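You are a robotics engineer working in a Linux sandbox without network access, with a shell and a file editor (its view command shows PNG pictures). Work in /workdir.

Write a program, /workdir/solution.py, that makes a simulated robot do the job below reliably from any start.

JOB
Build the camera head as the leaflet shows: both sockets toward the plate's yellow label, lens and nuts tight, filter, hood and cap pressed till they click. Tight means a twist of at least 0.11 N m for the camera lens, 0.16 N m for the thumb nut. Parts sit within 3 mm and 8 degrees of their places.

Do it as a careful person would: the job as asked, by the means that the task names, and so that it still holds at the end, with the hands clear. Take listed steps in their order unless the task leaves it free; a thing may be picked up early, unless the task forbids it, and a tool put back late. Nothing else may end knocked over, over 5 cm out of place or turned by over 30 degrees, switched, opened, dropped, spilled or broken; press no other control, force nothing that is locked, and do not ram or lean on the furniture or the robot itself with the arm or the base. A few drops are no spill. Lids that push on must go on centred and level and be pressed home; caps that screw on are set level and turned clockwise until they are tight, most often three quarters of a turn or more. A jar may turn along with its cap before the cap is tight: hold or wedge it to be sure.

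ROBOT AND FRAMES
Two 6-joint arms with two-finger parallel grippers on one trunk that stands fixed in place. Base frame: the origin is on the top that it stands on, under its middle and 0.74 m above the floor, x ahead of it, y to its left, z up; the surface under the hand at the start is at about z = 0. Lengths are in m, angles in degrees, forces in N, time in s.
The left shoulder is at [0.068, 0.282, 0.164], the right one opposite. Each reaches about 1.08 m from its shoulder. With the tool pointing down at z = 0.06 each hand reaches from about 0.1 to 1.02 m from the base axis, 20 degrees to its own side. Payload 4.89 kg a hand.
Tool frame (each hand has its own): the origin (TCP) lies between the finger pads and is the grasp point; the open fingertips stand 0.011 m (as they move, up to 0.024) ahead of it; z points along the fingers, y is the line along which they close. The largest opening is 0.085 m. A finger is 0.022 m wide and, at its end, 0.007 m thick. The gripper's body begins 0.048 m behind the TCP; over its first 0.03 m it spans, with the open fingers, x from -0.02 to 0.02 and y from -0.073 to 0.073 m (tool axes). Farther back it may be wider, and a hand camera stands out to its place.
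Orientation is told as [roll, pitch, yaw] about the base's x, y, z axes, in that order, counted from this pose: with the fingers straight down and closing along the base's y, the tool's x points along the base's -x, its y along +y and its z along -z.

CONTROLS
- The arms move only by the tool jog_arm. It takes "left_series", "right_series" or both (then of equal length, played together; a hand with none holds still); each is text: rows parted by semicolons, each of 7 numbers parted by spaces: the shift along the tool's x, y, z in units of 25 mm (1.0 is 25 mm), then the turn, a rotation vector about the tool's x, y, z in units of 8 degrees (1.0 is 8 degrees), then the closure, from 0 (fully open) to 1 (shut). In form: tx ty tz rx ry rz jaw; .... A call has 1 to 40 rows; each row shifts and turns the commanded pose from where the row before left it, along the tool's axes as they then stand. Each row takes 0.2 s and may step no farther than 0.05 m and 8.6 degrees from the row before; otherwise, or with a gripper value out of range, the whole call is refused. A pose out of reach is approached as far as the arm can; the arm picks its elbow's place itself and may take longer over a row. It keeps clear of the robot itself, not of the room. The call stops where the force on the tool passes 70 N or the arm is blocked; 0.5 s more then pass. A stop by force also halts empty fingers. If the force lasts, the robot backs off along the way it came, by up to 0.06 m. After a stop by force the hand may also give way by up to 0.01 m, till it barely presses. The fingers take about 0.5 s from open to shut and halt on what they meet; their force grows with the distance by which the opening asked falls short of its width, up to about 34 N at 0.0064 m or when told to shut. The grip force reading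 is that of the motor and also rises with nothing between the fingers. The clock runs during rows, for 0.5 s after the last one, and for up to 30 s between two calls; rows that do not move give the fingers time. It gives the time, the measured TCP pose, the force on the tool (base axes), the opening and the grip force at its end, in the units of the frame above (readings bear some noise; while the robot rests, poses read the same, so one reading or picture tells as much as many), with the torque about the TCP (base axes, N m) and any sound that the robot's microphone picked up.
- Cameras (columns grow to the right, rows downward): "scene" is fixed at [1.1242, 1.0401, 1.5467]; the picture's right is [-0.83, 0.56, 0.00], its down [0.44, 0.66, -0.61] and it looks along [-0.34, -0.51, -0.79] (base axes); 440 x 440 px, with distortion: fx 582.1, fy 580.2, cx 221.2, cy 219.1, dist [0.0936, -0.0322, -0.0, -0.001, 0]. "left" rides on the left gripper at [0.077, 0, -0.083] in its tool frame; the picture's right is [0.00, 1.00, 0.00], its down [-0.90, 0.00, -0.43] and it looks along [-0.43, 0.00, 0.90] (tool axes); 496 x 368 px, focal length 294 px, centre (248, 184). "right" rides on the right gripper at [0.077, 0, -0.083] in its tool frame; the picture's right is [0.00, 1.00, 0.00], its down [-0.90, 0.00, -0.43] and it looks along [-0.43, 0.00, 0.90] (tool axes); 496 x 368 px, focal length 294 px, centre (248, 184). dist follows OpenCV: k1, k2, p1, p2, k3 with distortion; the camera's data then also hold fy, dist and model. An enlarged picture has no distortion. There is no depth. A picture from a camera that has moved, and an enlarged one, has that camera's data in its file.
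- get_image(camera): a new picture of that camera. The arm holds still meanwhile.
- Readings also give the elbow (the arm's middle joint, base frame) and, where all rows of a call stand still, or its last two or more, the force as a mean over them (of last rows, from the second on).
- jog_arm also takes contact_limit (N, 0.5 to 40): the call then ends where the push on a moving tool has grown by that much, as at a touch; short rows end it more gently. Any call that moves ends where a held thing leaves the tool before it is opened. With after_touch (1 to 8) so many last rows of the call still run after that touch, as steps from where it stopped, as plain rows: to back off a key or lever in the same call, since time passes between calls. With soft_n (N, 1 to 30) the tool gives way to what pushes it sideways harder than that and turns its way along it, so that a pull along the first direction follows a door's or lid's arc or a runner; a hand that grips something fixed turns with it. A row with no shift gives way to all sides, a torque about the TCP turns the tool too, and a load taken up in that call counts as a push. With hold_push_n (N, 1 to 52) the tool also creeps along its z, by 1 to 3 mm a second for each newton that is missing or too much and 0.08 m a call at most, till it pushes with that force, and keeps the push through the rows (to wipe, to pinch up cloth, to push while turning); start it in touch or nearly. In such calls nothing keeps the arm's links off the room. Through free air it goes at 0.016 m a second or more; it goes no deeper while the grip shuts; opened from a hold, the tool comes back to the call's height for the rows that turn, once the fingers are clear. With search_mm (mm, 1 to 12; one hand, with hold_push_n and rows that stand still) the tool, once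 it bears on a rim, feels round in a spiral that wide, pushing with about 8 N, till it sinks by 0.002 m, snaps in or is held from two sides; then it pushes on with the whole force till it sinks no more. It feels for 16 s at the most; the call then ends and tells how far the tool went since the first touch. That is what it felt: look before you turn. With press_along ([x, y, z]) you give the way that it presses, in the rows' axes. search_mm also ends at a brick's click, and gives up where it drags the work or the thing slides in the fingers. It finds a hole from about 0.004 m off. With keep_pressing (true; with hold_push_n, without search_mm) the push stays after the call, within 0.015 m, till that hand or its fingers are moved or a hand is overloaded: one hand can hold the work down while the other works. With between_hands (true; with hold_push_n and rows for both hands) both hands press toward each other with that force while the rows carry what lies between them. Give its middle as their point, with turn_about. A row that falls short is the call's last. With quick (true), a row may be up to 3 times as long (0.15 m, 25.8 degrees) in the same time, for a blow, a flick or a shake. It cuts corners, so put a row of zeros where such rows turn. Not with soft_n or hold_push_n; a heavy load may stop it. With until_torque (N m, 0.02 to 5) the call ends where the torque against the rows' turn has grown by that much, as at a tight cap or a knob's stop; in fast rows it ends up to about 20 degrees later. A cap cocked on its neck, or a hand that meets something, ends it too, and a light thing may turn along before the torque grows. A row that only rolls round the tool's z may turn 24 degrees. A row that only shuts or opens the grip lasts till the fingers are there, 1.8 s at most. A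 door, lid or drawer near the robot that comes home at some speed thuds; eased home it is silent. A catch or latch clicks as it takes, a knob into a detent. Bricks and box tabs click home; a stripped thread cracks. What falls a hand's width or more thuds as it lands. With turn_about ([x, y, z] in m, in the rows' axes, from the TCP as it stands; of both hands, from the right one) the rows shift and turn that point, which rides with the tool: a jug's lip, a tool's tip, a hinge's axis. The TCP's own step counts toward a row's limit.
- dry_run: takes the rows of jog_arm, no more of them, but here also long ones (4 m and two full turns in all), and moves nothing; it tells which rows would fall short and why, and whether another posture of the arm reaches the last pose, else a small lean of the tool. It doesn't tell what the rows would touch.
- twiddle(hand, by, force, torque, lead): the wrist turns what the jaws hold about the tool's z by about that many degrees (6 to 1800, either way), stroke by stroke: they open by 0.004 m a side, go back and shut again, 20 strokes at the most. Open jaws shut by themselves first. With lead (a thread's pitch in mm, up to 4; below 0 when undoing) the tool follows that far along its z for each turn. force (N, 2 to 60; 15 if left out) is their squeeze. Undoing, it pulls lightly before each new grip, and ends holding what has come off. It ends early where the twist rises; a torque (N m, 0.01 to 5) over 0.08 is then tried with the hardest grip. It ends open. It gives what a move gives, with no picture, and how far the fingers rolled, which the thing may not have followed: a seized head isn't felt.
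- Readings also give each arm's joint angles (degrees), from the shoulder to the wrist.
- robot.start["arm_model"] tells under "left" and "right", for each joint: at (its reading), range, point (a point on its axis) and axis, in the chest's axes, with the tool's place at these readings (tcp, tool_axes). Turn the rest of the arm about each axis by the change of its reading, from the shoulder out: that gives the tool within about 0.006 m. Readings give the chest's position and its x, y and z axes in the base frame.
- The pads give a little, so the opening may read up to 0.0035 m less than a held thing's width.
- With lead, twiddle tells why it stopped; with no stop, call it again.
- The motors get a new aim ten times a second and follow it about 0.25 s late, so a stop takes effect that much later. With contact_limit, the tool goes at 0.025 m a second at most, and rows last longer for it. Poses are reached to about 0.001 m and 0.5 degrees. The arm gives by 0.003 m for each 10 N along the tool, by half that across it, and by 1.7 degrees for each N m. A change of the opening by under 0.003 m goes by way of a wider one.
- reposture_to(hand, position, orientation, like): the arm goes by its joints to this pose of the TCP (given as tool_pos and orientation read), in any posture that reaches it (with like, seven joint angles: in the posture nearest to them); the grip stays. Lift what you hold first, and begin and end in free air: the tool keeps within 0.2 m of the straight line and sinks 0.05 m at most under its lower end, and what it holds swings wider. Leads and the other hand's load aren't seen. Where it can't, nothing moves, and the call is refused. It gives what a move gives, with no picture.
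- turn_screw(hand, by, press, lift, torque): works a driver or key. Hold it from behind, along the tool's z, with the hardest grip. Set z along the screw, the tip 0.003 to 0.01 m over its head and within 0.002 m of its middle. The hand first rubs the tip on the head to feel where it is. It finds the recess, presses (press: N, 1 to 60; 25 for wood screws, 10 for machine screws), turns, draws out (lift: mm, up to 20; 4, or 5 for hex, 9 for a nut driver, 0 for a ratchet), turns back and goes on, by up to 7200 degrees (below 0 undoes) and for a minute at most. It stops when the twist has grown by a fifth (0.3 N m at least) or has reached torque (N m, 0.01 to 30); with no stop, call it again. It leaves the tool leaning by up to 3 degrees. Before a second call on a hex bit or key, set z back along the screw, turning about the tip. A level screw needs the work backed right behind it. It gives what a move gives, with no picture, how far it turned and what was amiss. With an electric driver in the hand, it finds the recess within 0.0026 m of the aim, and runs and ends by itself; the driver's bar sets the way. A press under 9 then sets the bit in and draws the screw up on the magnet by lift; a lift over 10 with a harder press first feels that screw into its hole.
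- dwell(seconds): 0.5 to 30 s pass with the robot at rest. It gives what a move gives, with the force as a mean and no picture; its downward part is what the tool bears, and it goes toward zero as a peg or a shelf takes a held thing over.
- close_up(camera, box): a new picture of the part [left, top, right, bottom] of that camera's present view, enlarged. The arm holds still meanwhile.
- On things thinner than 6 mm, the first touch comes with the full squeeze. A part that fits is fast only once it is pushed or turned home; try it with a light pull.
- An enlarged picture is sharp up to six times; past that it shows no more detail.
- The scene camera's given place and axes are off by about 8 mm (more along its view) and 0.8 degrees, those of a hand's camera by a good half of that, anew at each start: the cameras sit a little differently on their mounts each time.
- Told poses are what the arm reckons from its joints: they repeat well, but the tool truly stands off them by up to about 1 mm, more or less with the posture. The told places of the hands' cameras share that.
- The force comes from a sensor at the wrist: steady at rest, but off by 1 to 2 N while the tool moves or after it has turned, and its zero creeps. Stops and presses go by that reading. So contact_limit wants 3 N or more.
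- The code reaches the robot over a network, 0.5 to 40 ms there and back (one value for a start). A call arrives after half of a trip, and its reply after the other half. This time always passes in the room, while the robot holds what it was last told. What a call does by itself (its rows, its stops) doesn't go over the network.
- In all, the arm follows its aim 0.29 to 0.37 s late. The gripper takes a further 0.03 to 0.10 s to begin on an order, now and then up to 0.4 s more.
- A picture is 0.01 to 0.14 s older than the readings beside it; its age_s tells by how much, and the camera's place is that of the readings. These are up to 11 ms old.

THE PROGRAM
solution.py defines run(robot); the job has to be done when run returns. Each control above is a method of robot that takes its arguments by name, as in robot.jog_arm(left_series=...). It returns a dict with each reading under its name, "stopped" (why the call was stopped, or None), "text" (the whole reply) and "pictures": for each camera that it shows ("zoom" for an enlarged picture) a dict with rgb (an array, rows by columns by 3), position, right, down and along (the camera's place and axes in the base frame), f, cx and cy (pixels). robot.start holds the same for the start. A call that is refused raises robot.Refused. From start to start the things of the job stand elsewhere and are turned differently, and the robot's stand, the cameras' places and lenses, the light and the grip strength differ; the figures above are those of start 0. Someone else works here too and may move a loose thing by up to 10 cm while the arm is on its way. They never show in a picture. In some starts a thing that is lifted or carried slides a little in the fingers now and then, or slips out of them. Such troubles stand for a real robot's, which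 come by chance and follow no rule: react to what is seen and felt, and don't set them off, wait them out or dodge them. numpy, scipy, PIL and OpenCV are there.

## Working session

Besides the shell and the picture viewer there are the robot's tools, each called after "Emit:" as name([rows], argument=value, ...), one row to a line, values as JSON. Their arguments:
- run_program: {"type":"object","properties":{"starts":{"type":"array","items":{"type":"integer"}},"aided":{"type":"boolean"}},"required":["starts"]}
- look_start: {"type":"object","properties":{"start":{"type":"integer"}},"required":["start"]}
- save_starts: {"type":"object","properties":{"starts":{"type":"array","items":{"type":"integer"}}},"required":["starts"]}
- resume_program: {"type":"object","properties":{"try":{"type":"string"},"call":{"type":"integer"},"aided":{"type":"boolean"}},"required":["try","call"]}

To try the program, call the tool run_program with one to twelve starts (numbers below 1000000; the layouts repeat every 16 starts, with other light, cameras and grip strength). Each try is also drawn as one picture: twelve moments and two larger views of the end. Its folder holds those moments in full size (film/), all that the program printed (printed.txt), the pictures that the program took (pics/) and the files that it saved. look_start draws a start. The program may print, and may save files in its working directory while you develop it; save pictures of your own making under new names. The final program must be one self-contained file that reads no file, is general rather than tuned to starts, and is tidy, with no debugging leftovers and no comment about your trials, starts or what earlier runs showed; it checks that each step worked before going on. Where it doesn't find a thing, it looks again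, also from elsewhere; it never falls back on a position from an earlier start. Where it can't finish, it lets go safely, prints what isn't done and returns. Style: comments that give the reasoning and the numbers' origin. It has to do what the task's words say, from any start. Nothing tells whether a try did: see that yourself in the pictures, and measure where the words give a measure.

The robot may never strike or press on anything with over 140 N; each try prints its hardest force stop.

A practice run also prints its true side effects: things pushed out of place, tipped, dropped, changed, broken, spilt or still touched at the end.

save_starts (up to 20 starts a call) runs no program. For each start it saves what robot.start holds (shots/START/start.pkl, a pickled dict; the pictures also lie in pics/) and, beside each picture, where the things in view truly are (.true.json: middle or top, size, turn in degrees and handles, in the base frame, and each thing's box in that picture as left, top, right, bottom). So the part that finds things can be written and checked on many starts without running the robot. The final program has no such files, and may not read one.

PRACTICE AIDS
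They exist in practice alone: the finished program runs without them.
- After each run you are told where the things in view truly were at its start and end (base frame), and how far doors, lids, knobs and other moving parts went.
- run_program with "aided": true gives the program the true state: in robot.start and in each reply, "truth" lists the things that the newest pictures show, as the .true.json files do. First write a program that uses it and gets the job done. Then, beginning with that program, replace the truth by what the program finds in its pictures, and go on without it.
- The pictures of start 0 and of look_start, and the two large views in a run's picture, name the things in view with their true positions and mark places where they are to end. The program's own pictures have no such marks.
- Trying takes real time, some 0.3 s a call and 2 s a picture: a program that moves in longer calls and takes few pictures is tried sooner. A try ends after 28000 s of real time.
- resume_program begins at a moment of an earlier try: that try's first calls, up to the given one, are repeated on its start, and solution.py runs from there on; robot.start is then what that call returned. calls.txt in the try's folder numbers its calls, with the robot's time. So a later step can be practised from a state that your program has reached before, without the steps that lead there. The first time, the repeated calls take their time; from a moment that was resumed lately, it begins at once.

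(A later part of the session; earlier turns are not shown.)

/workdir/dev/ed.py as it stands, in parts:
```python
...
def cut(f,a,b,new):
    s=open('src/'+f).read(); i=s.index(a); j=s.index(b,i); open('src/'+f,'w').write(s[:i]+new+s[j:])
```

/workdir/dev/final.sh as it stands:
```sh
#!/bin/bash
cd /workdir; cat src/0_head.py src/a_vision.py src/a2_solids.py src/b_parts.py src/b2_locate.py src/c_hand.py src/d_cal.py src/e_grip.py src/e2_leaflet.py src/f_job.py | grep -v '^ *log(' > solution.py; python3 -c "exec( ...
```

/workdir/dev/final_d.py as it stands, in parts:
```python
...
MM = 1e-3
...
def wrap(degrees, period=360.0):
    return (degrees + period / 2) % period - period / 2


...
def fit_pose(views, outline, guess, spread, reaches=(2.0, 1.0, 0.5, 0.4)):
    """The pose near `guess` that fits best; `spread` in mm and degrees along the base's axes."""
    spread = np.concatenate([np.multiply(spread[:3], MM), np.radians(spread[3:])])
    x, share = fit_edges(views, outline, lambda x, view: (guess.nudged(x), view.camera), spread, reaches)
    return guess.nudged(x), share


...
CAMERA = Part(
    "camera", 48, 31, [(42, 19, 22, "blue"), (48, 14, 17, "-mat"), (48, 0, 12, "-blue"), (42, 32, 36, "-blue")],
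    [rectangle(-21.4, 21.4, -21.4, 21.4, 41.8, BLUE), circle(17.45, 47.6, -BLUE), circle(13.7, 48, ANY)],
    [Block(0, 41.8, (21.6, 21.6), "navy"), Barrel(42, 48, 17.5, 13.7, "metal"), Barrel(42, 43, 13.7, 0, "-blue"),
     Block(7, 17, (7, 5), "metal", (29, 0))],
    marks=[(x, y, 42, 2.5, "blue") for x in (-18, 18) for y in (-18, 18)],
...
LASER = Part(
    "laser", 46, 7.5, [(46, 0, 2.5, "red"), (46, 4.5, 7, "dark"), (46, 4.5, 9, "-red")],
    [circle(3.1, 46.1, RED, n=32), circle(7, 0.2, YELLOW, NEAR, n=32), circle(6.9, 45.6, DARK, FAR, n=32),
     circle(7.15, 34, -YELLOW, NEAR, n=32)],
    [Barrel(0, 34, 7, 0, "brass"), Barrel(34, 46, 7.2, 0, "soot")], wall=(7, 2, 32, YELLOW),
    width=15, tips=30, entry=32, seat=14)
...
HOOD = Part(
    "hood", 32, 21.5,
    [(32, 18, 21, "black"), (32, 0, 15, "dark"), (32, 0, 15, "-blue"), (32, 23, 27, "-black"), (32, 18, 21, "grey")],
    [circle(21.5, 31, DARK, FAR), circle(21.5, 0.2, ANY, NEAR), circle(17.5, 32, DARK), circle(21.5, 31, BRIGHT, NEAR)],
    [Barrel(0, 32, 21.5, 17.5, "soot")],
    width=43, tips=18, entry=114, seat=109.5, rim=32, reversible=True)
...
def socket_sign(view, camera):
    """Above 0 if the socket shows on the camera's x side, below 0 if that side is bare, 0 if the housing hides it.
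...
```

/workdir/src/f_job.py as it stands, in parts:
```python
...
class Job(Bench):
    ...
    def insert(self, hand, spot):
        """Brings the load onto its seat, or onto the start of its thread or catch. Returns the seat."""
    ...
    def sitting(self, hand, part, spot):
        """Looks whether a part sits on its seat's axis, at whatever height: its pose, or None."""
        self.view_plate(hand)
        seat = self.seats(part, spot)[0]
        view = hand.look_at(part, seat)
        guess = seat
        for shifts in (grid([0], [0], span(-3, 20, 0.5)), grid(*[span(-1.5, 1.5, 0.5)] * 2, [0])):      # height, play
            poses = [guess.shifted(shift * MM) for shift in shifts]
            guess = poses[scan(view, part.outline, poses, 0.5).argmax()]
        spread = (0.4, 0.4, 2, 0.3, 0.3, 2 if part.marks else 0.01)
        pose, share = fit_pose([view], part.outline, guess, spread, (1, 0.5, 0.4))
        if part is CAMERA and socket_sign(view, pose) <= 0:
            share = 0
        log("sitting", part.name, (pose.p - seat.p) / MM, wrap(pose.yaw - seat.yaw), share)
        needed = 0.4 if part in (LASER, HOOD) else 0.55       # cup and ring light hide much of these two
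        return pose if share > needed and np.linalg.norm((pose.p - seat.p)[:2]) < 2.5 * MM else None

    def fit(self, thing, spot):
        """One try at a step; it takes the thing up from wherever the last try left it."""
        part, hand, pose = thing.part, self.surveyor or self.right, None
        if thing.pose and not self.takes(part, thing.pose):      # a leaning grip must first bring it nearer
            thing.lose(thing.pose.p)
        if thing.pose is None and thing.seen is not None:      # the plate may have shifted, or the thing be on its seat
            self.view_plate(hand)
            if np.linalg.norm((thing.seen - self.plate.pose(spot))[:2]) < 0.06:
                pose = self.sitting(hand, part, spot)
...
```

```bash
cd /workdir && cat > /tmp/e.py <<'EOF'
import sys; sys.path.insert(0,'dev')
from ed import *
cut('f_job.py','''        pose, share = fit_pose([view], part.outline, guess, spread, (1, 0.5, 0.4))
        if part is CAMERA and''','    def fit(self, thing, spot):','''        needed = 0.4 if part in (LASER, HOOD) else 0.55       # cup and ring light hide much of these two
        for start in (guess, seat):      # the coarse scan may take a neighbouring edge for the part's own
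            pose, share = fit_pose([view], part.outline, start, spread, (1, 0.5, 0.4))
            log("sitting", part.name, (pose.p - seat.p) / MM, wrap(pose.yaw - seat.yaw), share)
            centred = np.linalg.norm((pose.p - seat.p)[:2]) < 2.5 * MM
            if share > needed and centred and (part is not CAMERA or socket_sign(view, pose) > 0):
                return pose

''')
EOF
python3 /tmp/e.py && dev/final.sh && awk 'length>120' solution.py | wc -l && diff dev/final_d.py solution.py; grep -n -i -E "#.*(trial|earlier run|start [0-9]|debug|todo)|open\(|truth" solution.py; cat src/e_grip.py src/e2_leaflet.py
```

```text
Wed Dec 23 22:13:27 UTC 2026
0
1836,1838d1835
<         pose, share = fit_pose([view], part.outline, guess, spread, (1, 0.5, 0.4))
<         if part is CAMERA and socket_sign(view, pose) <= 0:
<             share = 0
1840c1837,1841
<         return pose if share > needed and np.linalg.norm((pose.p - seat.p)[:2]) < 2.5 * MM else None
---
>         for start in (guess, seat):      # the coarse scan may take a neighbouring edge for the part's own
>             pose, share = fit_pose([view], part.outline, start, spread, (1, 0.5, 0.4))
>             centred = np.linalg.norm((pose.p - seat.p)[:2]) < 2.5 * MM
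>             if share > needed and centred and (part is not CAMERA or socket_sign(view, pose) > 0):
>                 return pose


# ---------------------------------------------------------------- gripping

GAP = 8.0                 # mm more than a part's width: several times the error of sight and arm


def grips(part):
    """The tool poses, in the part's frame, that can hold it."""
    height = (part.tips + tip_ahead(part.width)) * MM * UP
    if part.by_wall:      # between the lugs, but not on the socket
        return [tool(WALL * heading(a) + height, a + side)
                for a in ((120, 240) if part is RING else (0, 120, 240)) for side in (90, -90)]
    return [tool(height, yaw) for yaw in range(0, 360, 90 if part.marks else 10)]


@cache
def hull(opening):
    """Points that fill the gripper and the room between its fingers, in the tool frame."""
    tip, half = tip_ahead(opening), opening / 2
    # As the other hand's camera shows them: extent along x, half width, extent along z, and the points' spacing.
    boxes = ((-11, 11, half + 7, tip - 6, tip, 5),                        # pads
             (-11, 11, half + 13.5, tip - 40, tip - 6, 7),                # fingers
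             (-15, 15, half + 35, tip - 55, tip - 41, 8),                 # knuckles
             (-18, 18, 50 + 0.6 * half, tip - 70, tip - 55, 9),
             (-20, 20, 63 + 0.3 * half, tip - 102, tip - 70, 11),         # links
             (-38, 38, 38, -200, -100, 20),                               # body
             (-55, 99, 17, -125, -80, 15))                                # camera and plug
    return MM * np.vstack([grid(fill(x0, x1, step), fill(-y, y, step), fill(z0, z1, step))
                           for x0, x1, y, z0, z1, step in boxes])


def crowding(gap):
    """A cost that grows as gaps fall under 12 mm, and leaps where one of them is as good as a touch."""
    return (np.maximum(0, 12 - gap) ** 2).sum() / 12 + 40 * (gap.min() < 1)


def grips_askew(part, pose):
    """Grips across a part that lies at `pose`, from all sides: (tool's axes in its frame, swing, TCPs, overlaps).

    The swing is the angle (degrees) about the pads from the upright grip. The overlap is the length
    (mm) of the line of contact that lies 2.5 mm inside the pads.
    """
    main, tip = part.solids[0], tip_ahead(part.width)
    if part.by_wall:      # a leaning grip takes the wall with the pads' lower corners
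        for grip in grips(part):
            for aside, swing in grid((-20, 0, 20), (0, 20, -20, 35, -35, 50, -50)):
                R, wall = spin(aside) @ grip.R @ turn([0, np.radians(swing), 0]), spin(aside) @ grip(tip * MM * UP)
                yield R, swing, (wall - R @ [-11 * np.sign(swing), 0, tip] * MM)[None], np.array([8 if swing else 12])
        return
    level = np.degrees(np.arctan2(pose.R[2, 1], pose.R[2, 0]))      # at this yaw the fingers close level
    # A point on the part's axis, and where it lies between the pads.
    heights, depths, across = grid(np.linspace(main.z0, main.z1, 7), (1, 1.7, 2.5, 3.5, 5, 7, 9, 12, 16), (-7, 0, 7)).T
    contact = np.arange(main.z0 + 0.5, main.z1)[:, None] * UP
    for yaw, swing in grid(span(0, 270, 90) if part.marks else level + span(0, 345, 15), span(-180, 175, 5)):
        R = tool(MIDDLE, yaw).R @ turn([0, np.radians(swing), 0])
        _, sideways, down = (pose.R @ R)[2]
        if down < -0.4 and abs(sideways) < 0.55:
            places = np.outer(heights, UP) - np.outer(tip - depths, R[:, 2]) - np.outer(across, R[:, 0])
            x, _, z = np.moveaxis((contact - places[:, None]) @ R, 2, 0)
            yield R, swing, places * MM, ((np.abs(x) < 9) & (z < tip - 2.5) & (z > tip - 30)).sum(1)


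def regrips(part, pose):
    """Ways to take a part that lies askew and set it down nearer to upright: [(merit, grip, rest)], best first.

    `grip` is the tool's pose in the part's frame, `rest` the part's pose on the mat. The table lets the
    tool lean by some 110 degrees in all, so a part that is upside down goes onto its side first.
    """
    points, fingers, ways = cloud(part, 3)[0], hull(part.width + GAP), []
    for R, swing, places, overlaps in grips_askew(part, pose):
        taking = pose.R @ R
        over_table = (pose(places)[:, 2] + (fingers @ taking[2]).min()) / MM
        for quarters in (0,) if part.by_wall else (0, 1, -1, 2):
            lean = wrap(swing + 90 * quarters)
            if abs(lean) > 80:
                continue
            setting = FINGERS_DOWN @ turn([0, np.radians(lean), 0])
            rest = Pose(-UP * (points @ (setting @ R.T)[2]).min(), setting @ R.T)
            if part is CAMERA and rest(part.middle)[2] > 0.03:      # it would stand on its socket
                continue
            over_mat = (rest(places)[:, 2] + (fingers @ setting[2]).min()) / MM
            # Progress counts most, then a full grip and room under the fingers, then a small lean.
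            merit = (-100 * (quarters % 2 if part.reversible else abs(quarters)) + np.minimum(overlaps, 12)
                     + 2 * np.minimum(over_table, 3) + 2 * np.minimum(over_mat, 3)
                     - ((180 - Pose(R=taking).tilt) ** 2 + lean ** 2) / 900
                     - np.linalg.norm(places - part.middle, axis=1) / MM / 30)
            merit[(overlaps < 4) | (np.minimum(over_table, over_mat) < 1.2)] = -np.inf
            # Along the whole part: the best grip and the one that stays highest over what lies round it.
            for group in np.array_split(np.arange(len(places)), min(7, len(places))):
                group = group[merit[group] > -np.inf]
                if len(group):
                    chosen = {group[merit[group].argmax()], group[over_table[group].argmax()]}
                    ways += [(merit[i], Pose(places[i], R), rest) for i in chosen]
    return sorted(ways, key=lambda way: -way[0])


def in_the_way(part, grip):
    """Whether some of the part would meet the palm, or a finger before the pads close."""
    x, y, z = grip.inv()(cloud(part, 3)[0]).T / MM
    fingers = (np.abs(x) < 14) & (np.abs(y) > part.width / 2 + 1) & (z < tip_ahead(part.width) + 3)
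    return not part.by_wall and (fingers | (np.abs(x) < 25) & (z < -42)).any()


def shoves(part, pose):
    """Ways to push a part along the table with the shut fingertips: (direction, the tool's pose behind it)."""
    points, middle = pose(cloud(part, 3)[0]), pose(part.middle)
    height = max(3 * MM, min(middle[2] - 4 * MM, points[:, 2].min() + 0.016))       # low, lest it tip over
    for bearing, yaw, lean in grid(span(0, 345, 15), (0, 90, 180, 270), (0, 25)):
        ahead, left = heading(bearing), heading(bearing + 90)
        R = turn(-left * np.radians(lean)) @ tool(MIDDLE, bearing + yaw).R
        fingers = hull(0) @ R.T
        fingers = fingers[fingers[:, 2] < fingers[:, 2].min() + points[:, 2].max() - height + 3 * MM]
        lane = points[np.abs((points - middle) @ left) < (fingers @ left).max() + 2 * MM]
        back = ((lane - middle) @ ahead).min() - (fingers @ ahead).max() - 2 * MM
        yield ahead, Pose(middle * [1, 1, 0] + back * ahead + (height - fingers[:, 2].min()) * UP, R)


def slid(part, held, x):
    """A held part's pose in the tool frame after a shift x[:3] and a turn x[3:] about the pads."""
    if part.by_wall:      # a curved wall that slides along the pads turns the ring about its own axis
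        held, x = held @ upright(MIDDLE, np.degrees(x[0] / WALL)), np.r_[0, x[1:]]
    pads = Pose([0, 0, 0.018])
    return pads @ Pose().nudged(x) @ pads.inv() @ held


def measure_hold(hand, part, held):
    """Looks how a part lies in the fingers now: its pose in the tool frame, or None if it does not show.

    One view tells little along its own line, so a slide is believed only if it fits clearly better.
    """
    view = hand.look_at(part, hand.pose @ held, 24)
    frame = view.told @ HAND_CAMERA.inv()

    def fit(start, spread):
        spread = np.r_[np.multiply(spread[:3], MM), np.radians(spread[3:])]
        x, share = fit_edges([view], part.outline, lambda x, _: (frame @ slid(part, held, start + x), view.camera),
                             spread, (1.2, 0.7, 0.4))
        return share, start + x

    same = fit(np.zeros(6), (0.3, 0.3, 0.3, 0.2, 0.3, 0.2))
    # The pads leave it free to shift in their plane and to swing about their normal.
    swings = span(-12, 12, 1.5 if part.by_wall or part is TUBE else 4)
    starts = [np.array([x * MM, 0, z * MM, 0, np.radians(swing), 0])
              for x, swing, z in grid(span(-9, 9, 1.5), swings, span(-7.5, 12, 1.5))]
    scores = scan(view, part.outline, [frame @ slid(part, held, start) for start in starts], 0.7)
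    moved = max((fit(starts[i], (3, 0.4, 3, 0.5, 4, 0.3)) for i in np.argsort(-scores)[:5]), key=lambda f: f[0])
    share, x = moved if moved[0] > same[0] + 0.12 else same
    log("hold", part.name, "same", same[0], same[1] / [MM, MM, MM, .01745, .01745, .01745], "moved", moved[0], moved[1] / [MM, MM, MM, .01745, .01745, .01745])
    return slid(part, held, x) if share > 0.3 else None


# ---------------------------------------------------------------- the leaflet
# An A3 sheet that leans back by 30 degrees on a loose stand between the shoulders. Its frame has its
# origin in the middle of the sheet's foot and x toward the mat; sizes in mm.

HALF_SHEET, SHEET_BACK, SHEET_TOP = 210.0, 150.0, 257.0
SHEET_FACE = np.array([0.866, 0, 0.5])
SHEET = np.vstack([line((0, -HALF_SHEET, 1), (0, HALF_SHEET, 1), BRIGHT, 24, SHEET_FACE),
                   line((0, HALF_SHEET, 1), (-SHEET_BACK / 2, HALF_SHEET, SHEET_TOP / 2), BRIGHT, 12, SHEET_FACE),
                   line((-SHEET_BACK / 2, -HALF_SHEET, SHEET_TOP / 2), (0, -HALF_SHEET, 1), BRIGHT, 12, SHEET_FACE)])


def sight_leaflet(view):
    """The leaflet's pose, sought over all the room behind the parts, and the share of its outline that shows."""
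    turns = [spin(yaw) for yaw in span(-24, 24, 3)]
    poses = [Pose(place, R) for place in grid(span(0.2, 0.42, 0.01), span(-0.2, 0.35, 0.012), [0]) for R in turns]
    guess = poses[scan(view, lambda eye: SHEET, poses, 6).argmax()]
    return fit_pose([view], lambda eye: SHEET, guess, (10, 10, 0.1, 0.01, 0.01, 3), (12, 6, 4))


def leaflet_distance(leaflet, points):
    """How far (mm) points are in front of the sheet, beside it or over it."""
    points = leaflet.inv()(points) / MM
    return np.max([points @ SHEET_FACE, np.abs(points[:, 1]) - HALF_SHEET, points[:, 2] - SHEET_TOP], axis=0)


def nudge(leaflet, hand, pose):
    """How far (mm) the upper arm would shift the leaflet's middle with the tool at this pose; below 0 if clear.

    The arm's root swings forward as it turns outward, and the stand then pivots about its far end.
    """
    root, way = hand.upper_arm(pose)
    along = span(0, 300, 10)
    radius = np.where(along < 70, 60, 47)
    arm = root - hand.shoulder + np.outer(along * MM, way)
    passed = fill(0, max(1, hand.sign * hand.azimuth(pose)), 6)      # on its way out it sweeps all smaller headings
    swept = hand.shoulder + np.array([arm @ spin(hand.sign * a) for a in passed])
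    x, y, z = np.moveaxis(leaflet.inv()(swept), 2, 0) / MM
    # Its near corner runs on a circle; the housing at the arm's root reaches 35 mm farther inward than a ball.
    outside = np.hypot(x, np.abs(y) + HALF_SHEET) - np.hypot(SHEET_BACK, 2 * HALF_SHEET) - np.where(along < 70, 35, 5)
    beside = np.hypot(np.maximum(0, outside), np.maximum(0, z - SHEET_TOP))
    push = np.where(beside < radius, x + SHEET_BACK + np.sqrt(np.maximum(0, radius ** 2 - beside ** 2)), -100)
    shift = (push * HALF_SHEET / (HALF_SHEET + np.minimum(np.abs(y), HALF_SHEET))).max()
    # A flat upper arm bears down on the top edge; the stand then jams instead of sliding.
    return shift * (5 if shift > 0 and way[2] < np.sin(np.radians(48)) and way[0] > 0 else 1)
```

Emit:
run_program(starts=[651,652,653,654,655,656,657,658,659,660,661,662])

```text
start 651: the program ran to its end; ended at 1684 s after 673 calls; force stops 0; side effects: none; picture: runs/051_start651/film.png
truly, at the start (base frame, m): head plate middle [0.481, 0.109, 0.065], turned 65.0 degrees; inspection camera middle [0.478, -0.081, 0.024], turned 109.0 degrees; line laser middle [0.586, 0.244, 0.023], turned 97.0 degrees; line laser middle [0.652, 0.245, 0.023], turned 93.0 degrees; spacer tube middle [0.4, -0.225, 0.05], turned 90.0 degrees; spacer tube middle [0.4, -0.17, 0.05], turned 90.0 degrees; spacer tube middle [0.4, -0.115, 0.05], turned 90.0 degrees; ring light middle [0.416, 0.309, 0.009], turned 95.0 degrees; diffuser ring middle [0.483, 0.48, 0.005], turned 93.0 degrees; camera lens middle [0.508, -0.151, 0.023], turned 86.0 degrees; lens filter middle [0.488, -0.213, 0.008], turned 124.0 degrees; lens hood middle [0.637, -0.231, 0.016], turned 84.0 degrees; lens cap middle [0.594,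 -0.143, 0.006], turned 73.0 degrees; thumb nut middle [0.554, 0.292, 0.007], turned 109.0 degrees; thumb nut middle [0.615, 0.294, 0.007], turned 109.0 degrees; thumb nut middle [0.648, 0.416, 0.007], turned 107.0 degrees
truly, at the end (base frame, m): head plate middle [0.479, 0.111, 0.065], turned 52.0 degrees; inspection camera middle [0.485, 0.106, 0.038], turned 52.0 degrees; line laser middle [0.488, 0.173, 0.037], turned 110.0 degrees; line laser middle [0.421, 0.087, 0.037], turned 45.0 degrees; spacer tube middle [0.43, 0.15, 0.055], turned 157.0 degrees; spacer tube middle [0.538, 0.135, 0.055], turned -111.0 degrees; spacer tube middle [0.471, 0.048, 0.055], turned 97.0 degrees; ring light middle [0.48, 0.111, 0.106], turned 52.0 degrees; diffuser ring middle [0.472, 0.117, 0.119], turned 52.0 degrees; camera lens middle [0.48, 0.111, 0.081], turned 115.0 degrees; lens filter middle [0.48, 0.111, 0.106], turned 158.0 degrees; lens hood middle [0.48, 0.111, 0.125], turned 147.0 degrees; lens cap middle [0.594, -0.143, 0.006], turned 73.0 degrees; thumb nut middle [0.471, 0.048, 0.131], turned 61.0 degrees; thumb nut middle [0.43, 0.149, 0.131], turned 160.0 degrees; thumb nut middle [0.538, 0.135, 0.131], turned 52.0 degrees
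Step 3: the filter did not come between the fingers.
Step 3: the filter did not come between the fingers.
Step 3: the filter did not come between the fingers.
Step 6: the spacer slipped out of the fingers.
Step 12: the nut did not come between the fingers.
Step 14: the hood did not click, or a catch under it has let go.
Step 14: the hood did not click, or a catch under it has let go.
Step 14: the hood did not click, or a catch under it has let go.
Step 14: the hood did not click, or a catch under it has let go.
Step 14: the hood did not click, or a catch under it has let go.
Step 14: the hood did not click, or a catch under it has let go.
Gave up: step 14 failed 6 times. Not fitted: hood, cap.

start 652: the program ran to its end; ended at 1154 s after 413 calls; force stops 0; side effects: none; picture: runs/051_start652/film.png
truly, at the start (base frame, m): head plate middle [0.474, 0.071, 0.065], turned 92.0 degrees; inspection camera middle [0.505, -0.072, 0.024], turned 131.0 degrees; line laser middle [0.626, 0.149, 0.023], turned 83.0 degrees; line laser middle [0.648, 0.27, 0.023], turned 72.0 degrees; spacer tube middle [0.4, -0.225, 0.05], turned 90.0 degrees; spacer tube middle [0.4, -0.17, 0.05], turned 90.0 degrees; spacer tube middle [0.4, -0.115, 0.05], turned 90.0 degrees; ring light middle [0.487, 0.272, 0.009], turned 110.0 degrees; diffuser ring middle [0.455, 0.473, 0.005], turned 91.0 degrees; camera lens middle [0.491, -0.166, 0.023], turned 78.0 degrees; lens filter middle [0.506, -0.258, 0.008], turned 73.0 degrees; lens hood middle [0.582, -0.183, 0.016], turned 81.0 degrees; lens cap middle [0.655, -0.083, 0.006], turned 93.0 degrees; thumb nut middle [0.61, 0.369, 0.007], turned 112.0 degrees; thumb nut middle [0.594, 0.425, 0.007],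 turned 80.0 degrees; thumb nut middle [0.659, 0.414, 0.007], turned 84.0 degrees
truly, at the end (base frame, m): head plate middle [0.472, 0.073, 0.065], turned 86.0 degrees; inspection camera middle [0.479, 0.073, 0.038], turned 86.0 degrees; line laser middle [0.444, 0.13, 0.037], turned 99.0 degrees; line laser middle [0.436, 0.021, 0.037], turned 18.0 degrees; spacer tube middle [0.409, 0.078, 0.055], turned 164.0 degrees; spacer tube middle [0.499, 0.016, 0.055], turned 106.0 degrees; spacer tube middle [0.507, 0.125, 0.055], turned 106.0 degrees; ring light middle [0.473, 0.073, 0.106], turned 86.0 degrees; diffuser ring middle [0.477, 0.081, 0.119], turned -34.0 degrees; camera lens middle [0.472, 0.073, 0.081], turned -156.0 degrees; lens filter middle [0.472, 0.073, 0.106], turned 108.0 degrees; lens hood middle [0.472, 0.073, 0.126], turned 107.0 degrees; lens cap middle [0.472, 0.073, 0.141], turned 137.0 degrees; thumb nut middle [0.507, 0.125, 0.131], turned 29.0 degrees; thumb nut middle [0.409, 0.078, 0.131], turned -16.0 degrees; thumb nut middle [0.499, 0.016, 0.131], turned -18.0 degrees
Step 1: the camera did not come between the fingers.
Step 10: the diffuser slipped out of the fingers.
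The camera head is built.

start 653: the program ran to its end; ended at 1755 s after 707 calls; force stops 0; side effects: none; picture: runs/051_start653/film.png
truly, at the start (base frame, m): head plate middle [0.446, 0.104, 0.065], turned 83.0 degrees; inspection camera middle [0.602, 0.018, 0.024], turned 134.0 degrees; line laser middle [0.658, 0.142, 0.023], turned 94.0 degrees; line laser middle [0.597, 0.235, 0.023], turned 111.0 degrees; spacer tube middle [0.4, -0.225, 0.05], turned 90.0 degrees; spacer tube middle [0.4, -0.17, 0.05], turned 90.0 degrees; spacer tube middle [0.4, -0.115, 0.05], turned 90.0 degrees; ring light middle [0.461, 0.3, 0.009], turned 90.0 degrees; diffuser ring middle [0.383, 0.449, 0.005], turned 87.0 degrees; camera lens middle [0.456, -0.069, 0.023], turned 122.0 degrees; lens filter middle [0.497, -0.209, 0.008], turned 128.0 degrees; lens hood middle [0.605, -0.178, 0.016], turned 115.0 degrees; lens cap middle [0.561, -0.084, 0.006], turned 72.0 degrees; thumb nut middle [0.576, 0.286, 0.007], turned 118.0 degrees; thumb nut middle [0.649, 0.394, 0.007], turned 83.0 degrees; thumb nut middle [0.497, 0.541, 0.007], turned 80.0 degrees
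truly, at the end (base frame, m): head plate middle [0.448, 0.103, 0.065], turned 77.0 degrees; inspection camera middle [0.456, 0.102, 0.038], turned 77.0 degrees; line laser middle [0.431, 0.164, 0.037], turned -63.0 degrees; line laser middle [0.405, 0.057, 0.037], turned 67.0 degrees; spacer tube middle [0.387, 0.118, 0.055], turned 168.0 degrees; spacer tube middle [0.467, 0.043, 0.055], turned 107.0 degrees; spacer tube middle [0.492, 0.149, 0.055], turned 106.0 degrees; ring light middle [0.449, 0.103, 0.106], turned 77.0 degrees; diffuser ring middle [0.455, 0.11, 0.119], turned -43.0 degrees; camera lens middle [0.449, 0.104, 0.081], turned 101.0 degrees; lens filter middle [0.449, 0.104, 0.106], turned 169.0 degrees; lens hood middle [0.449, 0.104, 0.125], turned 151.0 degrees; lens cap middle [0.561, -0.084, 0.006], turned 72.0 degrees; thumb nut middle [0.387, 0.118, 0.131], turned 50.0 degrees; thumb nut middle [0.492, 0.149, 0.131], turned -114.0 degrees; thumb nut middle [0.467, 0.043, 0.131], turned 122.0 degrees
Step 11: the nut could not be taken up.
Step 14: the hood did not click, or a catch under it has let go.
Step 14: the hood did not click, or a catch under it has let go.
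Step 14: the hood did not click, or a catch under it has let go.
Step 14: the hood did not click, or a catch under it has let go.
Step 14: the hood did not click, or a catch under it has let go.
Step 14: the hood did not click, or a catch under it has let go.
Gave up: step 14 failed 6 times. Not fitted: hood, cap.

start 654: the program ran to its end; ended at 1546 s after 614 calls; force stops 0; side effects: none; picture: runs/051_start654/film.png
truly, at the start (base frame, m): head plate middle [0.512, 0.097, 0.065], turned 81.0 degrees; inspection camera middle [0.484, -0.042, 0.024], turned 99.0 degrees; line laser middle [0.57, 0.227, 0.023], turned 114.0 degrees; line laser middle [0.516, 0.238, 0.023], turned 60.0 degrees; spacer tube middle [0.4, -0.225, 0.05], turned 90.0 degrees; spacer tube middle [0.4, -0.17, 0.05], turned 90.0 degrees; spacer tube middle [0.4, -0.115, 0.05], turned 90.0 degrees; ring light middle [0.413, 0.318, 0.009], turned 91.0 degrees; diffuser ring middle [0.41, 0.508, 0.005], turned 108.0 degrees; camera lens middle [0.493, -0.128, 0.023], turned 101.0 degrees; lens filter middle [0.477, -0.227, 0.008], turned 91.0 degrees; lens hood middle [0.632, -0.233, 0.016], turned 115.0 degrees; lens cap middle [0.604, -0.127, 0.006], turned 71.0 degrees; thumb nut middle [0.539, 0.4, 0.007], turned 60.0 degrees; thumb nut middle [0.65, 0.322, 0.007], turned 93.0 degrees; thumb nut middle [0.587, 0.35, 0.007], turned 91.0 degrees
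truly, at the end (base frame, m): head plate middle [0.512, 0.097, 0.065], turned 76.0 degrees; inspection camera middle [0.519, 0.095, 0.038], turned 76.0 degrees; line laser middle [0.469, 0.051, 0.037], turned -109.0 degrees; line laser middle [0.494, 0.157, 0.037], turned -119.0 degrees; spacer tube middle [0.451, 0.112, 0.055], turned 166.0 degrees; spacer tube middle [0.53, 0.036, 0.055], turned 94.0 degrees; spacer tube middle [0.556, 0.142, 0.055], turned 101.0 degrees; ring light middle [0.513, 0.096, 0.106], turned 76.0 degrees; diffuser ring middle [0.516, 0.087, 0.119], turned -164.0 degrees; camera lens middle [0.512, 0.097, 0.081], turned -133.0 degrees; lens filter middle [0.513, 0.097, 0.106], turned 113.0 degrees; lens hood middle [0.513, 0.097, 0.125], turned 147.0 degrees; lens cap middle [0.604, -0.127, 0.006], turned 71.0 degrees; thumb nut middle [0.556, 0.142, 0.131], turned -7.0 degrees; thumb nut middle [0.53, 0.036, 0.131], turned 28.0 degrees; thumb nut middle [0.451, 0.112, 0.131], turned 24.0 degrees
Step 4: the laser slipped out of the fingers.
Step 14: the hood did not click, or a catch under it has let go.
Step 14: the hood did not click, or a catch under it has let go.
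Step 14: the hood did not click, or a catch under it has let go.
Step 14: the hood did not click, or a catch under it has let go.
Step 14: the hood did not click, or a catch under it has let go.
Step 14: the hood did not click, or a catch under it has let go.
Gave up: step 14 failed 6 times. Not fitted: hood, cap.

start 655: the program ran to its end; ended at 1075 s after 363 calls; force stops 0; side effects: none; picture: runs/051_start655/film.png
truly, at the start (base frame, m): head plate middle [0.465, 0.111, 0.065], turned 96.0 degrees; inspection camera middle [0.416, -0.033, 0.024], turned 95.0 degrees; line laser middle [0.651, 0.117, 0.023], turned 91.0 degrees; line laser middle [0.611, 0.289, 0.023], turned 83.0 degrees; spacer tube middle [0.4, -0.225, 0.05], turned 90.0 degrees; spacer tube middle [0.4, -0.17, 0.05], turned 90.0 degrees; spacer tube middle [0.4, -0.115, 0.05], turned 90.0 degrees; ring light middle [0.452, 0.301, 0.009], turned 83.0 degrees; diffuser ring middle [0.4, 0.491, 0.005], turned 71.0 degrees; camera lens middle [0.528, -0.052, 0.023], turned 95.0 degrees; lens filter middle [0.526, -0.27, 0.008], turned 97.0 degrees; lens hood middle [0.533, -0.19, 0.016], turned 93.0 degrees; lens cap middle [0.635, -0.123, 0.006], turned 74.0 degrees; thumb nut middle [0.655, 0.345, 0.007], turned 90.0 degrees; thumb nut middle [0.53, 0.447, 0.007], turned 97.0 degrees; thumb nut middle [0.579, 0.454, 0.007], turned 111.0 degrees
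truly, at the end (base frame, m): head plate middle [0.465, 0.111, 0.065], turned 92.0 degrees; inspection camera middle [0.472, 0.111, 0.038], turned 92.0 degrees; line laser middle [0.432, 0.164, 0.037], turned -67.0 degrees; line laser middle [0.435, 0.056, 0.037], turned 35.0 degrees; spacer tube middle [0.402, 0.108, 0.055], turned 172.0 degrees; spacer tube middle [0.499, 0.058, 0.055], turned 107.0 degrees; spacer tube middle [0.494, 0.167, 0.055], turned 108.0 degrees; ring light middle [0.466, 0.111, 0.106], turned 92.0 degrees; diffuser ring middle [0.456, 0.111, 0.119], turned 92.0 degrees; camera lens middle [0.465, 0.111, 0.081], turned -146.0 degrees; lens filter middle [0.465, 0.111, 0.106], turned 133.0 degrees; lens hood middle [0.465, 0.111, 0.126], turned 119.0 degrees; lens cap middle [0.465, 0.112, 0.141], turned 67.0 degrees; thumb nut middle [0.498, 0.058, 0.131], turned 3.0 degrees; thumb nut middle [0.494, 0.167, 0.131], turned -6.0 degrees; thumb nut middle [0.402, 0.109, 0.131], turned 15.0 degrees
The camera head is built.

start 656: the program ran to its end; ended at 1037 s after 366 calls; force stops 0; side effects: none; picture: runs/051_start656/film.png
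truly, at the start (base frame, m): head plate middle [0.511, 0.132, 0.065], turned 91.0 degrees; inspection camera middle [0.42, -0.025, 0.024], turned 128.0 degrees; line laser middle [0.624, 0.244, 0.023], turned 63.0 degrees; line laser middle [0.562, 0.301, 0.023], turned 67.0 degrees; spacer tube middle [0.4, -0.225, 0.05], turned 90.0 degrees; spacer tube middle [0.4, -0.17, 0.05], turned 90.0 degrees; spacer tube middle [0.4, -0.115, 0.05], turned 90.0 degrees; ring light middle [0.42, 0.299, 0.009], turned 94.0 degrees; diffuser ring middle [0.388, 0.503, 0.005], turned 79.0 degrees; camera lens middle [0.512, -0.047, 0.023], turned 58.0 degrees; lens filter middle [0.483, -0.242, 0.008], turned 69.0 degrees; lens hood middle [0.551, -0.174, 0.016], turned 107.0 degrees; lens cap middle [0.635, -0.024, 0.006], turned 68.0 degrees; thumb nut middle [0.642, 0.349, 0.007], turned 65.0 degrees; thumb nut middle [0.504, 0.46, 0.007], turned 110.0 degrees; thumb nut middle [0.578, 0.416, 0.007], turned 79.0 degrees
truly, at the end (base frame, m): head plate middle [0.51, 0.132, 0.065], turned 83.0 degrees; inspection camera middle [0.517, 0.131, 0.038], turned 84.0 degrees; line laser middle [0.472, 0.082, 0.037], turned 15.0 degrees; line laser middle [0.485, 0.19, 0.037], turned 80.0 degrees; spacer tube middle [0.448, 0.14, 0.055], turned 163.0 degrees; spacer tube middle [0.535, 0.074, 0.055], turned 108.0 degrees; spacer tube middle [0.548, 0.182, 0.055], turned 108.0 degrees; ring light middle [0.511, 0.132, 0.106], turned 83.0 degrees; diffuser ring middle [0.513, 0.124, 0.119], turned -157.0 degrees; camera lens middle [0.51, 0.132, 0.081], turned 174.0 degrees; lens filter middle [0.51, 0.132, 0.106], turned 102.0 degrees; lens hood middle [0.51, 0.132, 0.126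], turned 134.0 degrees; lens cap middle [0.51, 0.132, 0.141], turned 51.0 degrees; thumb nut middle [0.534, 0.074, 0.131], turned -9.0 degrees; thumb nut middle [0.447, 0.14, 0.131], turned 27.0 degrees; thumb nut middle [0.548, 0.182, 0.131], turned 15.0 degrees
The camera head is built.

start 657: the program ran to its end; ended at 1093 s after 389 calls; force stops 0; side effects: none; picture: runs/051_start657/film.png
truly, at the start (base frame, m): head plate middle [0.504, 0.11, 0.065], turned 92.0 degrees; inspection camera middle [0.594, -0.012, 0.024], turned 90.0 degrees; line laser middle [0.635, 0.127, 0.023], turned 55.0 degrees; line laser middle [0.584, 0.285, 0.023], turned 95.0 degrees; spacer tube middle [0.4, -0.225, 0.05], turned 90.0 degrees; spacer tube middle [0.4, -0.17, 0.05], turned 90.0 degrees; spacer tube middle [0.4, -0.115, 0.05], turned 90.0 degrees; ring light middle [0.423, 0.318, 0.009], turned 92.0 degrees; diffuser ring middle [0.447, 0.487, 0.005], turned 86.0 degrees; camera lens middle [0.522, -0.061, 0.023], turned 65.0 degrees; lens filter middle [0.536, -0.218, 0.008], turned 81.0 degrees; lens hood middle [0.66, -0.086, 0.016], turned 87.0 degrees; lens cap middle [0.54, -0.132, 0.006], turned 91.0 degrees; thumb nut middle [0.539, 0.234, 0.007], turned 69.0 degrees; thumb nut middle [0.621, 0.326, 0.007], turned 60.0 degrees; thumb nut middle [0.62, 0.4, 0.007], turned 91.0 degrees
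truly, at the end (base frame, m): head plate middle [0.505, 0.11, 0.065], turned 86.0 degrees; inspection camera middle [0.512, 0.11, 0.038], turned 86.0 degrees; line laser middle [0.478, 0.167, 0.037], turned 80.0 degrees; line laser middle [0.47, 0.058, 0.037], turned 41.0 degrees; spacer tube middle [0.443, 0.115, 0.055], turned 166.0 degrees; spacer tube middle [0.533, 0.054, 0.055], turned 105.0 degrees; spacer tube middle [0.541, 0.163, 0.055], turned 107.0 degrees; ring light middle [0.506, 0.11, 0.106], turned 86.0 degrees; diffuser ring middle [0.495, 0.111, 0.119], turned 86.0 degrees; camera lens middle [0.505, 0.11, 0.081], turned -176.0 degrees; lens filter middle [0.505, 0.11, 0.106], turned 112.0 degrees; lens hood middle [0.505, 0.11, 0.126], turned 108.0 degrees; lens cap middle [0.505, 0.111, 0.141], turned 77.0 degrees; thumb nut middle [0.54, 0.163, 0.131], turned -43.0 degrees; thumb nut middle [0.442, 0.115, 0.131], turned -12.0 degrees; thumb nut middle [0.532, 0.054, 0.131], turned 2.0 degrees
Step 11: the nut did not come between the fingers.
The camera head is built.

start 658: the program ran to its end; ended at 1125 s after 383 calls; force stops 0; side effects: none; picture: runs/051_start658/film.png
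truly, at the start (base frame, m): head plate middle [0.45, 0.118, 0.065], turned 81.0 degrees; inspection camera middle [0.624, -0.006, 0.024], turned 105.0 degrees; line laser middle [0.592, 0.223, 0.023], turned 103.0 degrees; line laser middle [0.605, 0.182, 0.023], turned 95.0 degrees; spacer tube middle [0.4, -0.225, 0.05], turned 90.0 degrees; spacer tube middle [0.4, -0.17, 0.05], turned 90.0 degrees; spacer tube middle [0.4, -0.115, 0.05], turned 90.0 degrees; ring light middle [0.439, 0.318, 0.009], turned 92.0 degrees; diffuser ring middle [0.364, 0.49, 0.005], turned 114.0 degrees; camera lens middle [0.503, -0.07, 0.023], turned 121.0 degrees; lens filter middle [0.479, -0.276, 0.008], turned 102.0 degrees; lens hood middle [0.577, -0.185, 0.016], turned 77.0 degrees; lens cap middle [0.577, -0.084, 0.006], turned 89.0 degrees; thumb nut middle [0.657, 0.366, 0.007], turned 100.0 degrees; thumb nut middle [0.548, 0.39, 0.007], turned 110.0 degrees; thumb nut middle [0.534, 0.521, 0.007], turned 80.0 degrees
truly, at the end (base frame, m): head plate middle [0.449, 0.119, 0.065], turned 80.0 degrees; inspection camera middle [0.456, 0.118, 0.038], turned 80.0 degrees; line laser middle [0.428, 0.178, 0.037], turned 123.0 degrees; line laser middle [0.408, 0.071, 0.037], turned -125.0 degrees; spacer tube middle [0.387, 0.13, 0.055], turned 170.0 degrees; spacer tube middle [0.47, 0.06, 0.055], turned 110.0 degrees; spacer tube middle [0.49, 0.167, 0.055], turned 110.0 degrees; ring light middle [0.45, 0.119, 0.106], turned 80.0 degrees; diffuser ring middle [0.452, 0.11, 0.119], turned -160.0 degrees; camera lens middle [0.449, 0.119, 0.081], turned -104.0 degrees; lens filter middle [0.449, 0.119, 0.106], turned 140.0 degrees; lens hood middle [0.449, 0.119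, 0.126], turned 106.0 degrees; lens cap middle [0.449, 0.119, 0.141], turned 79.0 degrees; thumb nut middle [0.47, 0.06, 0.131], turned 136.0 degrees; thumb nut middle [0.387, 0.13, 0.131], turned 39.0 degrees; thumb nut middle [0.49, 0.167, 0.131], turned -66.0 degrees
Step 13: the nut did not come between the fingers.
The camera head is built.

start 659: the program ran to its end; ended at 1075 s after 367 calls; force stops 0; side effects: none; picture: runs/051_start659/film.png
truly, at the start (base frame, m): head plate middle [0.49, 0.11, 0.065], turned 114.0 degrees; inspection camera middle [0.465, -0.054, 0.024], turned 98.0 degrees; line laser middle [0.634, 0.258, 0.023], turned 88.0 degrees; line laser middle [0.651, 0.218, 0.023], turned 54.0 degrees; spacer tube middle [0.4, -0.225, 0.05], turned 90.0 degrees; spacer tube middle [0.4, -0.17, 0.05], turned 90.0 degrees; spacer tube middle [0.4, -0.115, 0.05], turned 90.0 degrees; ring light middle [0.471, 0.307, 0.009], turned 80.0 degrees; diffuser ring middle [0.473, 0.509, 0.005], turned 87.0 degrees; camera lens middle [0.508, -0.14, 0.023], turned 74.0 degrees; lens filter middle [0.527, -0.268, 0.008], turned 106.0 degrees; lens hood middle [0.597, -0.205, 0.016], turned 117.0 degrees; lens cap middle [0.557, -0.058, 0.006], turned 68.0 degrees; thumb nut middle [0.655, 0.362, 0.007], turned 104.0 degrees; thumb nut middle [0.594, 0.374, 0.007], turned 76.0 degrees; thumb nut middle [0.603, 0.514, 0.007], turned 68.0 degrees
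truly, at the end (base frame, m): head plate middle [0.488, 0.11, 0.065], turned 110.0 degrees; inspection camera middle [0.494, 0.113, 0.038], turned 111.0 degrees; line laser middle [0.439, 0.151, 0.037], turned 99.0 degrees; line laser middle [0.477, 0.049, 0.037], turned -166.0 degrees; spacer tube middle [0.429, 0.089, 0.055], turned 170.0 degrees; spacer tube middle [0.536, 0.07, 0.055], turned 105.0 degrees; spacer tube middle [0.499, 0.172, 0.055], turned 105.0 degrees; ring light middle [0.489, 0.11, 0.106], turned 111.0 degrees; diffuser ring middle [0.489, 0.12, 0.119], turned -10.0 degrees; camera lens middle [0.488, 0.11, 0.081], turned -173.0 degrees; lens filter middle [0.488, 0.11, 0.106], turned 140.0 degrees; lens hood middle [0.488, 0.11, 0.126], turned 147.0 degrees; lens cap middle [0.488, 0.111, 0.141], turned 108.0 degrees; thumb nut middle [0.536, 0.07, 0.131], turned -1.0 degrees; thumb nut middle [0.499, 0.172, 0.131], turned -27.0 degrees; thumb nut middle [0.429, 0.089, 0.131], turned -47.0 degrees
The camera head is built.

start 660: the program ran to its end; ended at 1095 s after 387 calls; force stops 0; side effects: none; picture: runs/051_start660/film.png
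truly, at the start (base frame, m): head plate middle [0.463, 0.116, 0.065], turned 105.0 degrees; inspection camera middle [0.484, -0.035, 0.024], turned 97.0 degrees; line laser middle [0.615, 0.218, 0.023], turned 84.0 degrees; line laser middle [0.63, 0.279, 0.023], turned 121.0 degrees; spacer tube middle [0.4, -0.225, 0.05], turned 90.0 degrees; spacer tube middle [0.4, -0.17, 0.05], turned 90.0 degrees; spacer tube middle [0.4, -0.115, 0.05], turned 90.0 degrees; ring light middle [0.445, 0.316, 0.009], turned 91.0 degrees; diffuser ring middle [0.452, 0.5, 0.005], turned 126.0 degrees; camera lens middle [0.462, -0.148, 0.023], turned 88.0 degrees; lens filter middle [0.522, -0.229, 0.008], turned 106.0 degrees; lens hood middle [0.631, -0.187, 0.016], turned 92.0 degrees; lens cap middle [0.585, -0.075, 0.006], turned 94.0 degrees; thumb nut middle [0.552, 0.356, 0.007], turned 96.0 degrees; thumb nut middle [0.644, 0.409, 0.007], turned 105.0 degrees; thumb nut middle [0.621, 0.353, 0.007], turned 91.0 degrees
truly, at the end (base frame, m): head plate middle [0.462, 0.117, 0.065], turned 101.0 degrees; inspection camera middle [0.469, 0.118, 0.038], turned 102.0 degrees; line laser middle [0.42, 0.164, 0.037], turned 106.0 degrees; line laser middle [0.442, 0.057, 0.037], turned 72.0 degrees; spacer tube middle [0.4, 0.104, 0.055], turned 171.0 degrees; spacer tube middle [0.503, 0.069, 0.055], turned 107.0 degrees; spacer tube middle [0.482, 0.176, 0.055], turned 112.0 degrees; ring light middle [0.462, 0.117, 0.106], turned 101.0 degrees; diffuser ring middle [0.452, 0.115, 0.119], turned 101.0 degrees; camera lens middle [0.462, 0.116, 0.081], turned -87.0 degrees; lens filter middle [0.462, 0.116, 0.106], turned 142.0 degrees; lens hood middle [0.462,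 0.116, 0.126], turned 123.0 degrees; lens cap middle [0.462, 0.116, 0.141], turned 145.0 degrees; thumb nut middle [0.482, 0.176, 0.131], turned 7.0 degrees; thumb nut middle [0.503, 0.069, 0.131], turned 142.0 degrees; thumb nut middle [0.4, 0.104, 0.131], turned -8.0 degrees
Step 13: the nut did not come between the fingers.
The camera head is built.

start 661: the program ran to its end; ended at 1133 s after 397 calls; force stops 0; side effects: none; picture: runs/051_start661/film.png
truly, at the start (base frame, m): head plate middle [0.49, 0.08, 0.065], turned 103.0 degrees; inspection camera middle [0.498, -0.097, 0.024], turned 101.0 degrees; line laser middle [0.618, 0.172, 0.023], turned 84.0 degrees; line laser middle [0.619, 0.209, 0.023], turned 123.0 degrees; spacer tube middle [0.4, -0.225, 0.05], turned 90.0 degrees; spacer tube middle [0.4, -0.17, 0.05], turned 90.0 degrees; spacer tube middle [0.4, -0.115, 0.05], turned 90.0 degrees; ring light middle [0.422, 0.266, 0.009], turned 95.0 degrees; diffuser ring middle [0.356, 0.488, 0.005], turned 56.0 degrees; camera lens middle [0.49, -0.161, 0.023], turned 83.0 degrees; lens filter middle [0.495, -0.233, 0.008], turned 57.0 degrees; lens hood middle [0.63, -0.187, 0.016], turned 93.0 degrees; lens cap middle [0.633, -0.034, 0.006], turned 80.0 degrees; thumb nut middle [0.598, 0.316, 0.007], turned 59.0 degrees; thumb nut middle [0.523, 0.463, 0.007], turned 100.0 degrees; thumb nut middle [0.648, 0.396, 0.007], turned 77.0 degrees
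truly, at the end (base frame, m): head plate middle [0.489, 0.081, 0.065], turned 95.0 degrees; inspection camera middle [0.496, 0.081, 0.038], turned 95.0 degrees; line laser middle [0.453, 0.132, 0.037], turned 97.0 degrees; line laser middle [0.463, 0.023, 0.037], turned -102.0 degrees; spacer tube middle [0.427, 0.075, 0.055], turned 165.0 degrees; spacer tube middle [0.525, 0.029, 0.055], turned 106.0 degrees; spacer tube middle [0.516, 0.138, 0.055], turned 128.0 degrees; ring light middle [0.49, 0.08, 0.106], turned 95.0 degrees; diffuser ring middle [0.493, 0.089, 0.119], turned -25.0 degrees; camera lens middle [0.489, 0.081, 0.081], turned -176.0 degrees; lens filter middle [0.489, 0.081, 0.106], turned 86.0 degrees; lens hood middle [0.489, 0.081, 0.126], turned 124.0 degrees; lens cap middle [0.49, 0.081, 0.141], turned 64.0 degrees; thumb nut middle [0.516, 0.138, 0.131], turned -29.0 degrees; thumb nut middle [0.526, 0.029, 0.131], turned -10.0 degrees; thumb nut middle [0.427, 0.075, 0.131], turned -17.0 degrees
Step 1: the camera slipped out of the fingers.
Step 6: the spacer slipped out of the fingers.
The camera head is built.

start 662: the program ran to its end; ended at 1391 s after 478 calls; force stops 0; side effects: none; picture: runs/051_start662/film.png
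truly, at the start (base frame, m): head plate middle [0.53, 0.095, 0.065], turned 72.0 degrees; inspection camera middle [0.463, -0.064, 0.024], turned 130.0 degrees; line laser middle [0.582, 0.233, 0.023], turned 87.0 degrees; line laser middle [0.496, 0.375, 0.023], turned 123.0 degrees; spacer tube middle [0.4, -0.225, 0.05], turned 90.0 degrees; spacer tube middle [0.4, -0.17, 0.05], turned 90.0 degrees; spacer tube middle [0.4, -0.115, 0.05], turned 90.0 degrees; ring light middle [0.417, 0.279, 0.009], turned 92.0 degrees; diffuser ring middle [0.482, 0.504, 0.005], turned 92.0 degrees; camera lens middle [0.525, -0.184, 0.023], turned 76.0 degrees; lens filter middle [0.563, -0.277, 0.008], turned 54.0 degrees; lens hood middle [0.643, -0.219, 0.016], turned 72.0 degrees; lens cap middle [0.593, -0.087, 0.006], turned 98.0 degrees; thumb nut middle [0.645, 0.332, 0.007], turned 83.0 degrees; thumb nut middle [0.6, 0.425, 0.007], turned 117.0 degrees; thumb nut middle [0.547, 0.335, 0.007], turned 106.0 degrees
truly, at the end (base frame, m): head plate middle [0.531, 0.094, 0.065], turned 68.0 degrees; inspection camera middle [0.538, 0.092, 0.038], turned 68.0 degrees; line laser middle [0.522, 0.157, 0.037], turned 106.0 degrees; line laser middle [0.482, 0.056, 0.037], turned 62.0 degrees; spacer tube middle [0.473, 0.118, 0.055], turned 167.0 degrees; spacer tube middle [0.54, 0.032, 0.055], turned 103.0 degrees; spacer tube middle [0.581, 0.133, 0.055], turned 102.0 degrees; ring light middle [0.532, 0.094, 0.106], turned 68.0 degrees; diffuser ring middle [0.522, 0.098, 0.119], turned 68.0 degrees; camera lens middle [0.531, 0.095, 0.081], turned -138.0 degrees; lens filter middle [0.531, 0.095, 0.106], turned 92.0 degrees; lens hood middle [0.531, 0.095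, 0.126], turned 100.0 degrees; lens cap middle [0.531, 0.095, 0.141], turned 136.0 degrees; thumb nut middle [0.54, 0.032, 0.131], turned 169.0 degrees; thumb nut middle [0.581, 0.133, 0.131], turned -160.0 degrees; thumb nut middle [0.473, 0.118, 0.131], turned 57.0 degrees
The camera head is built.
```

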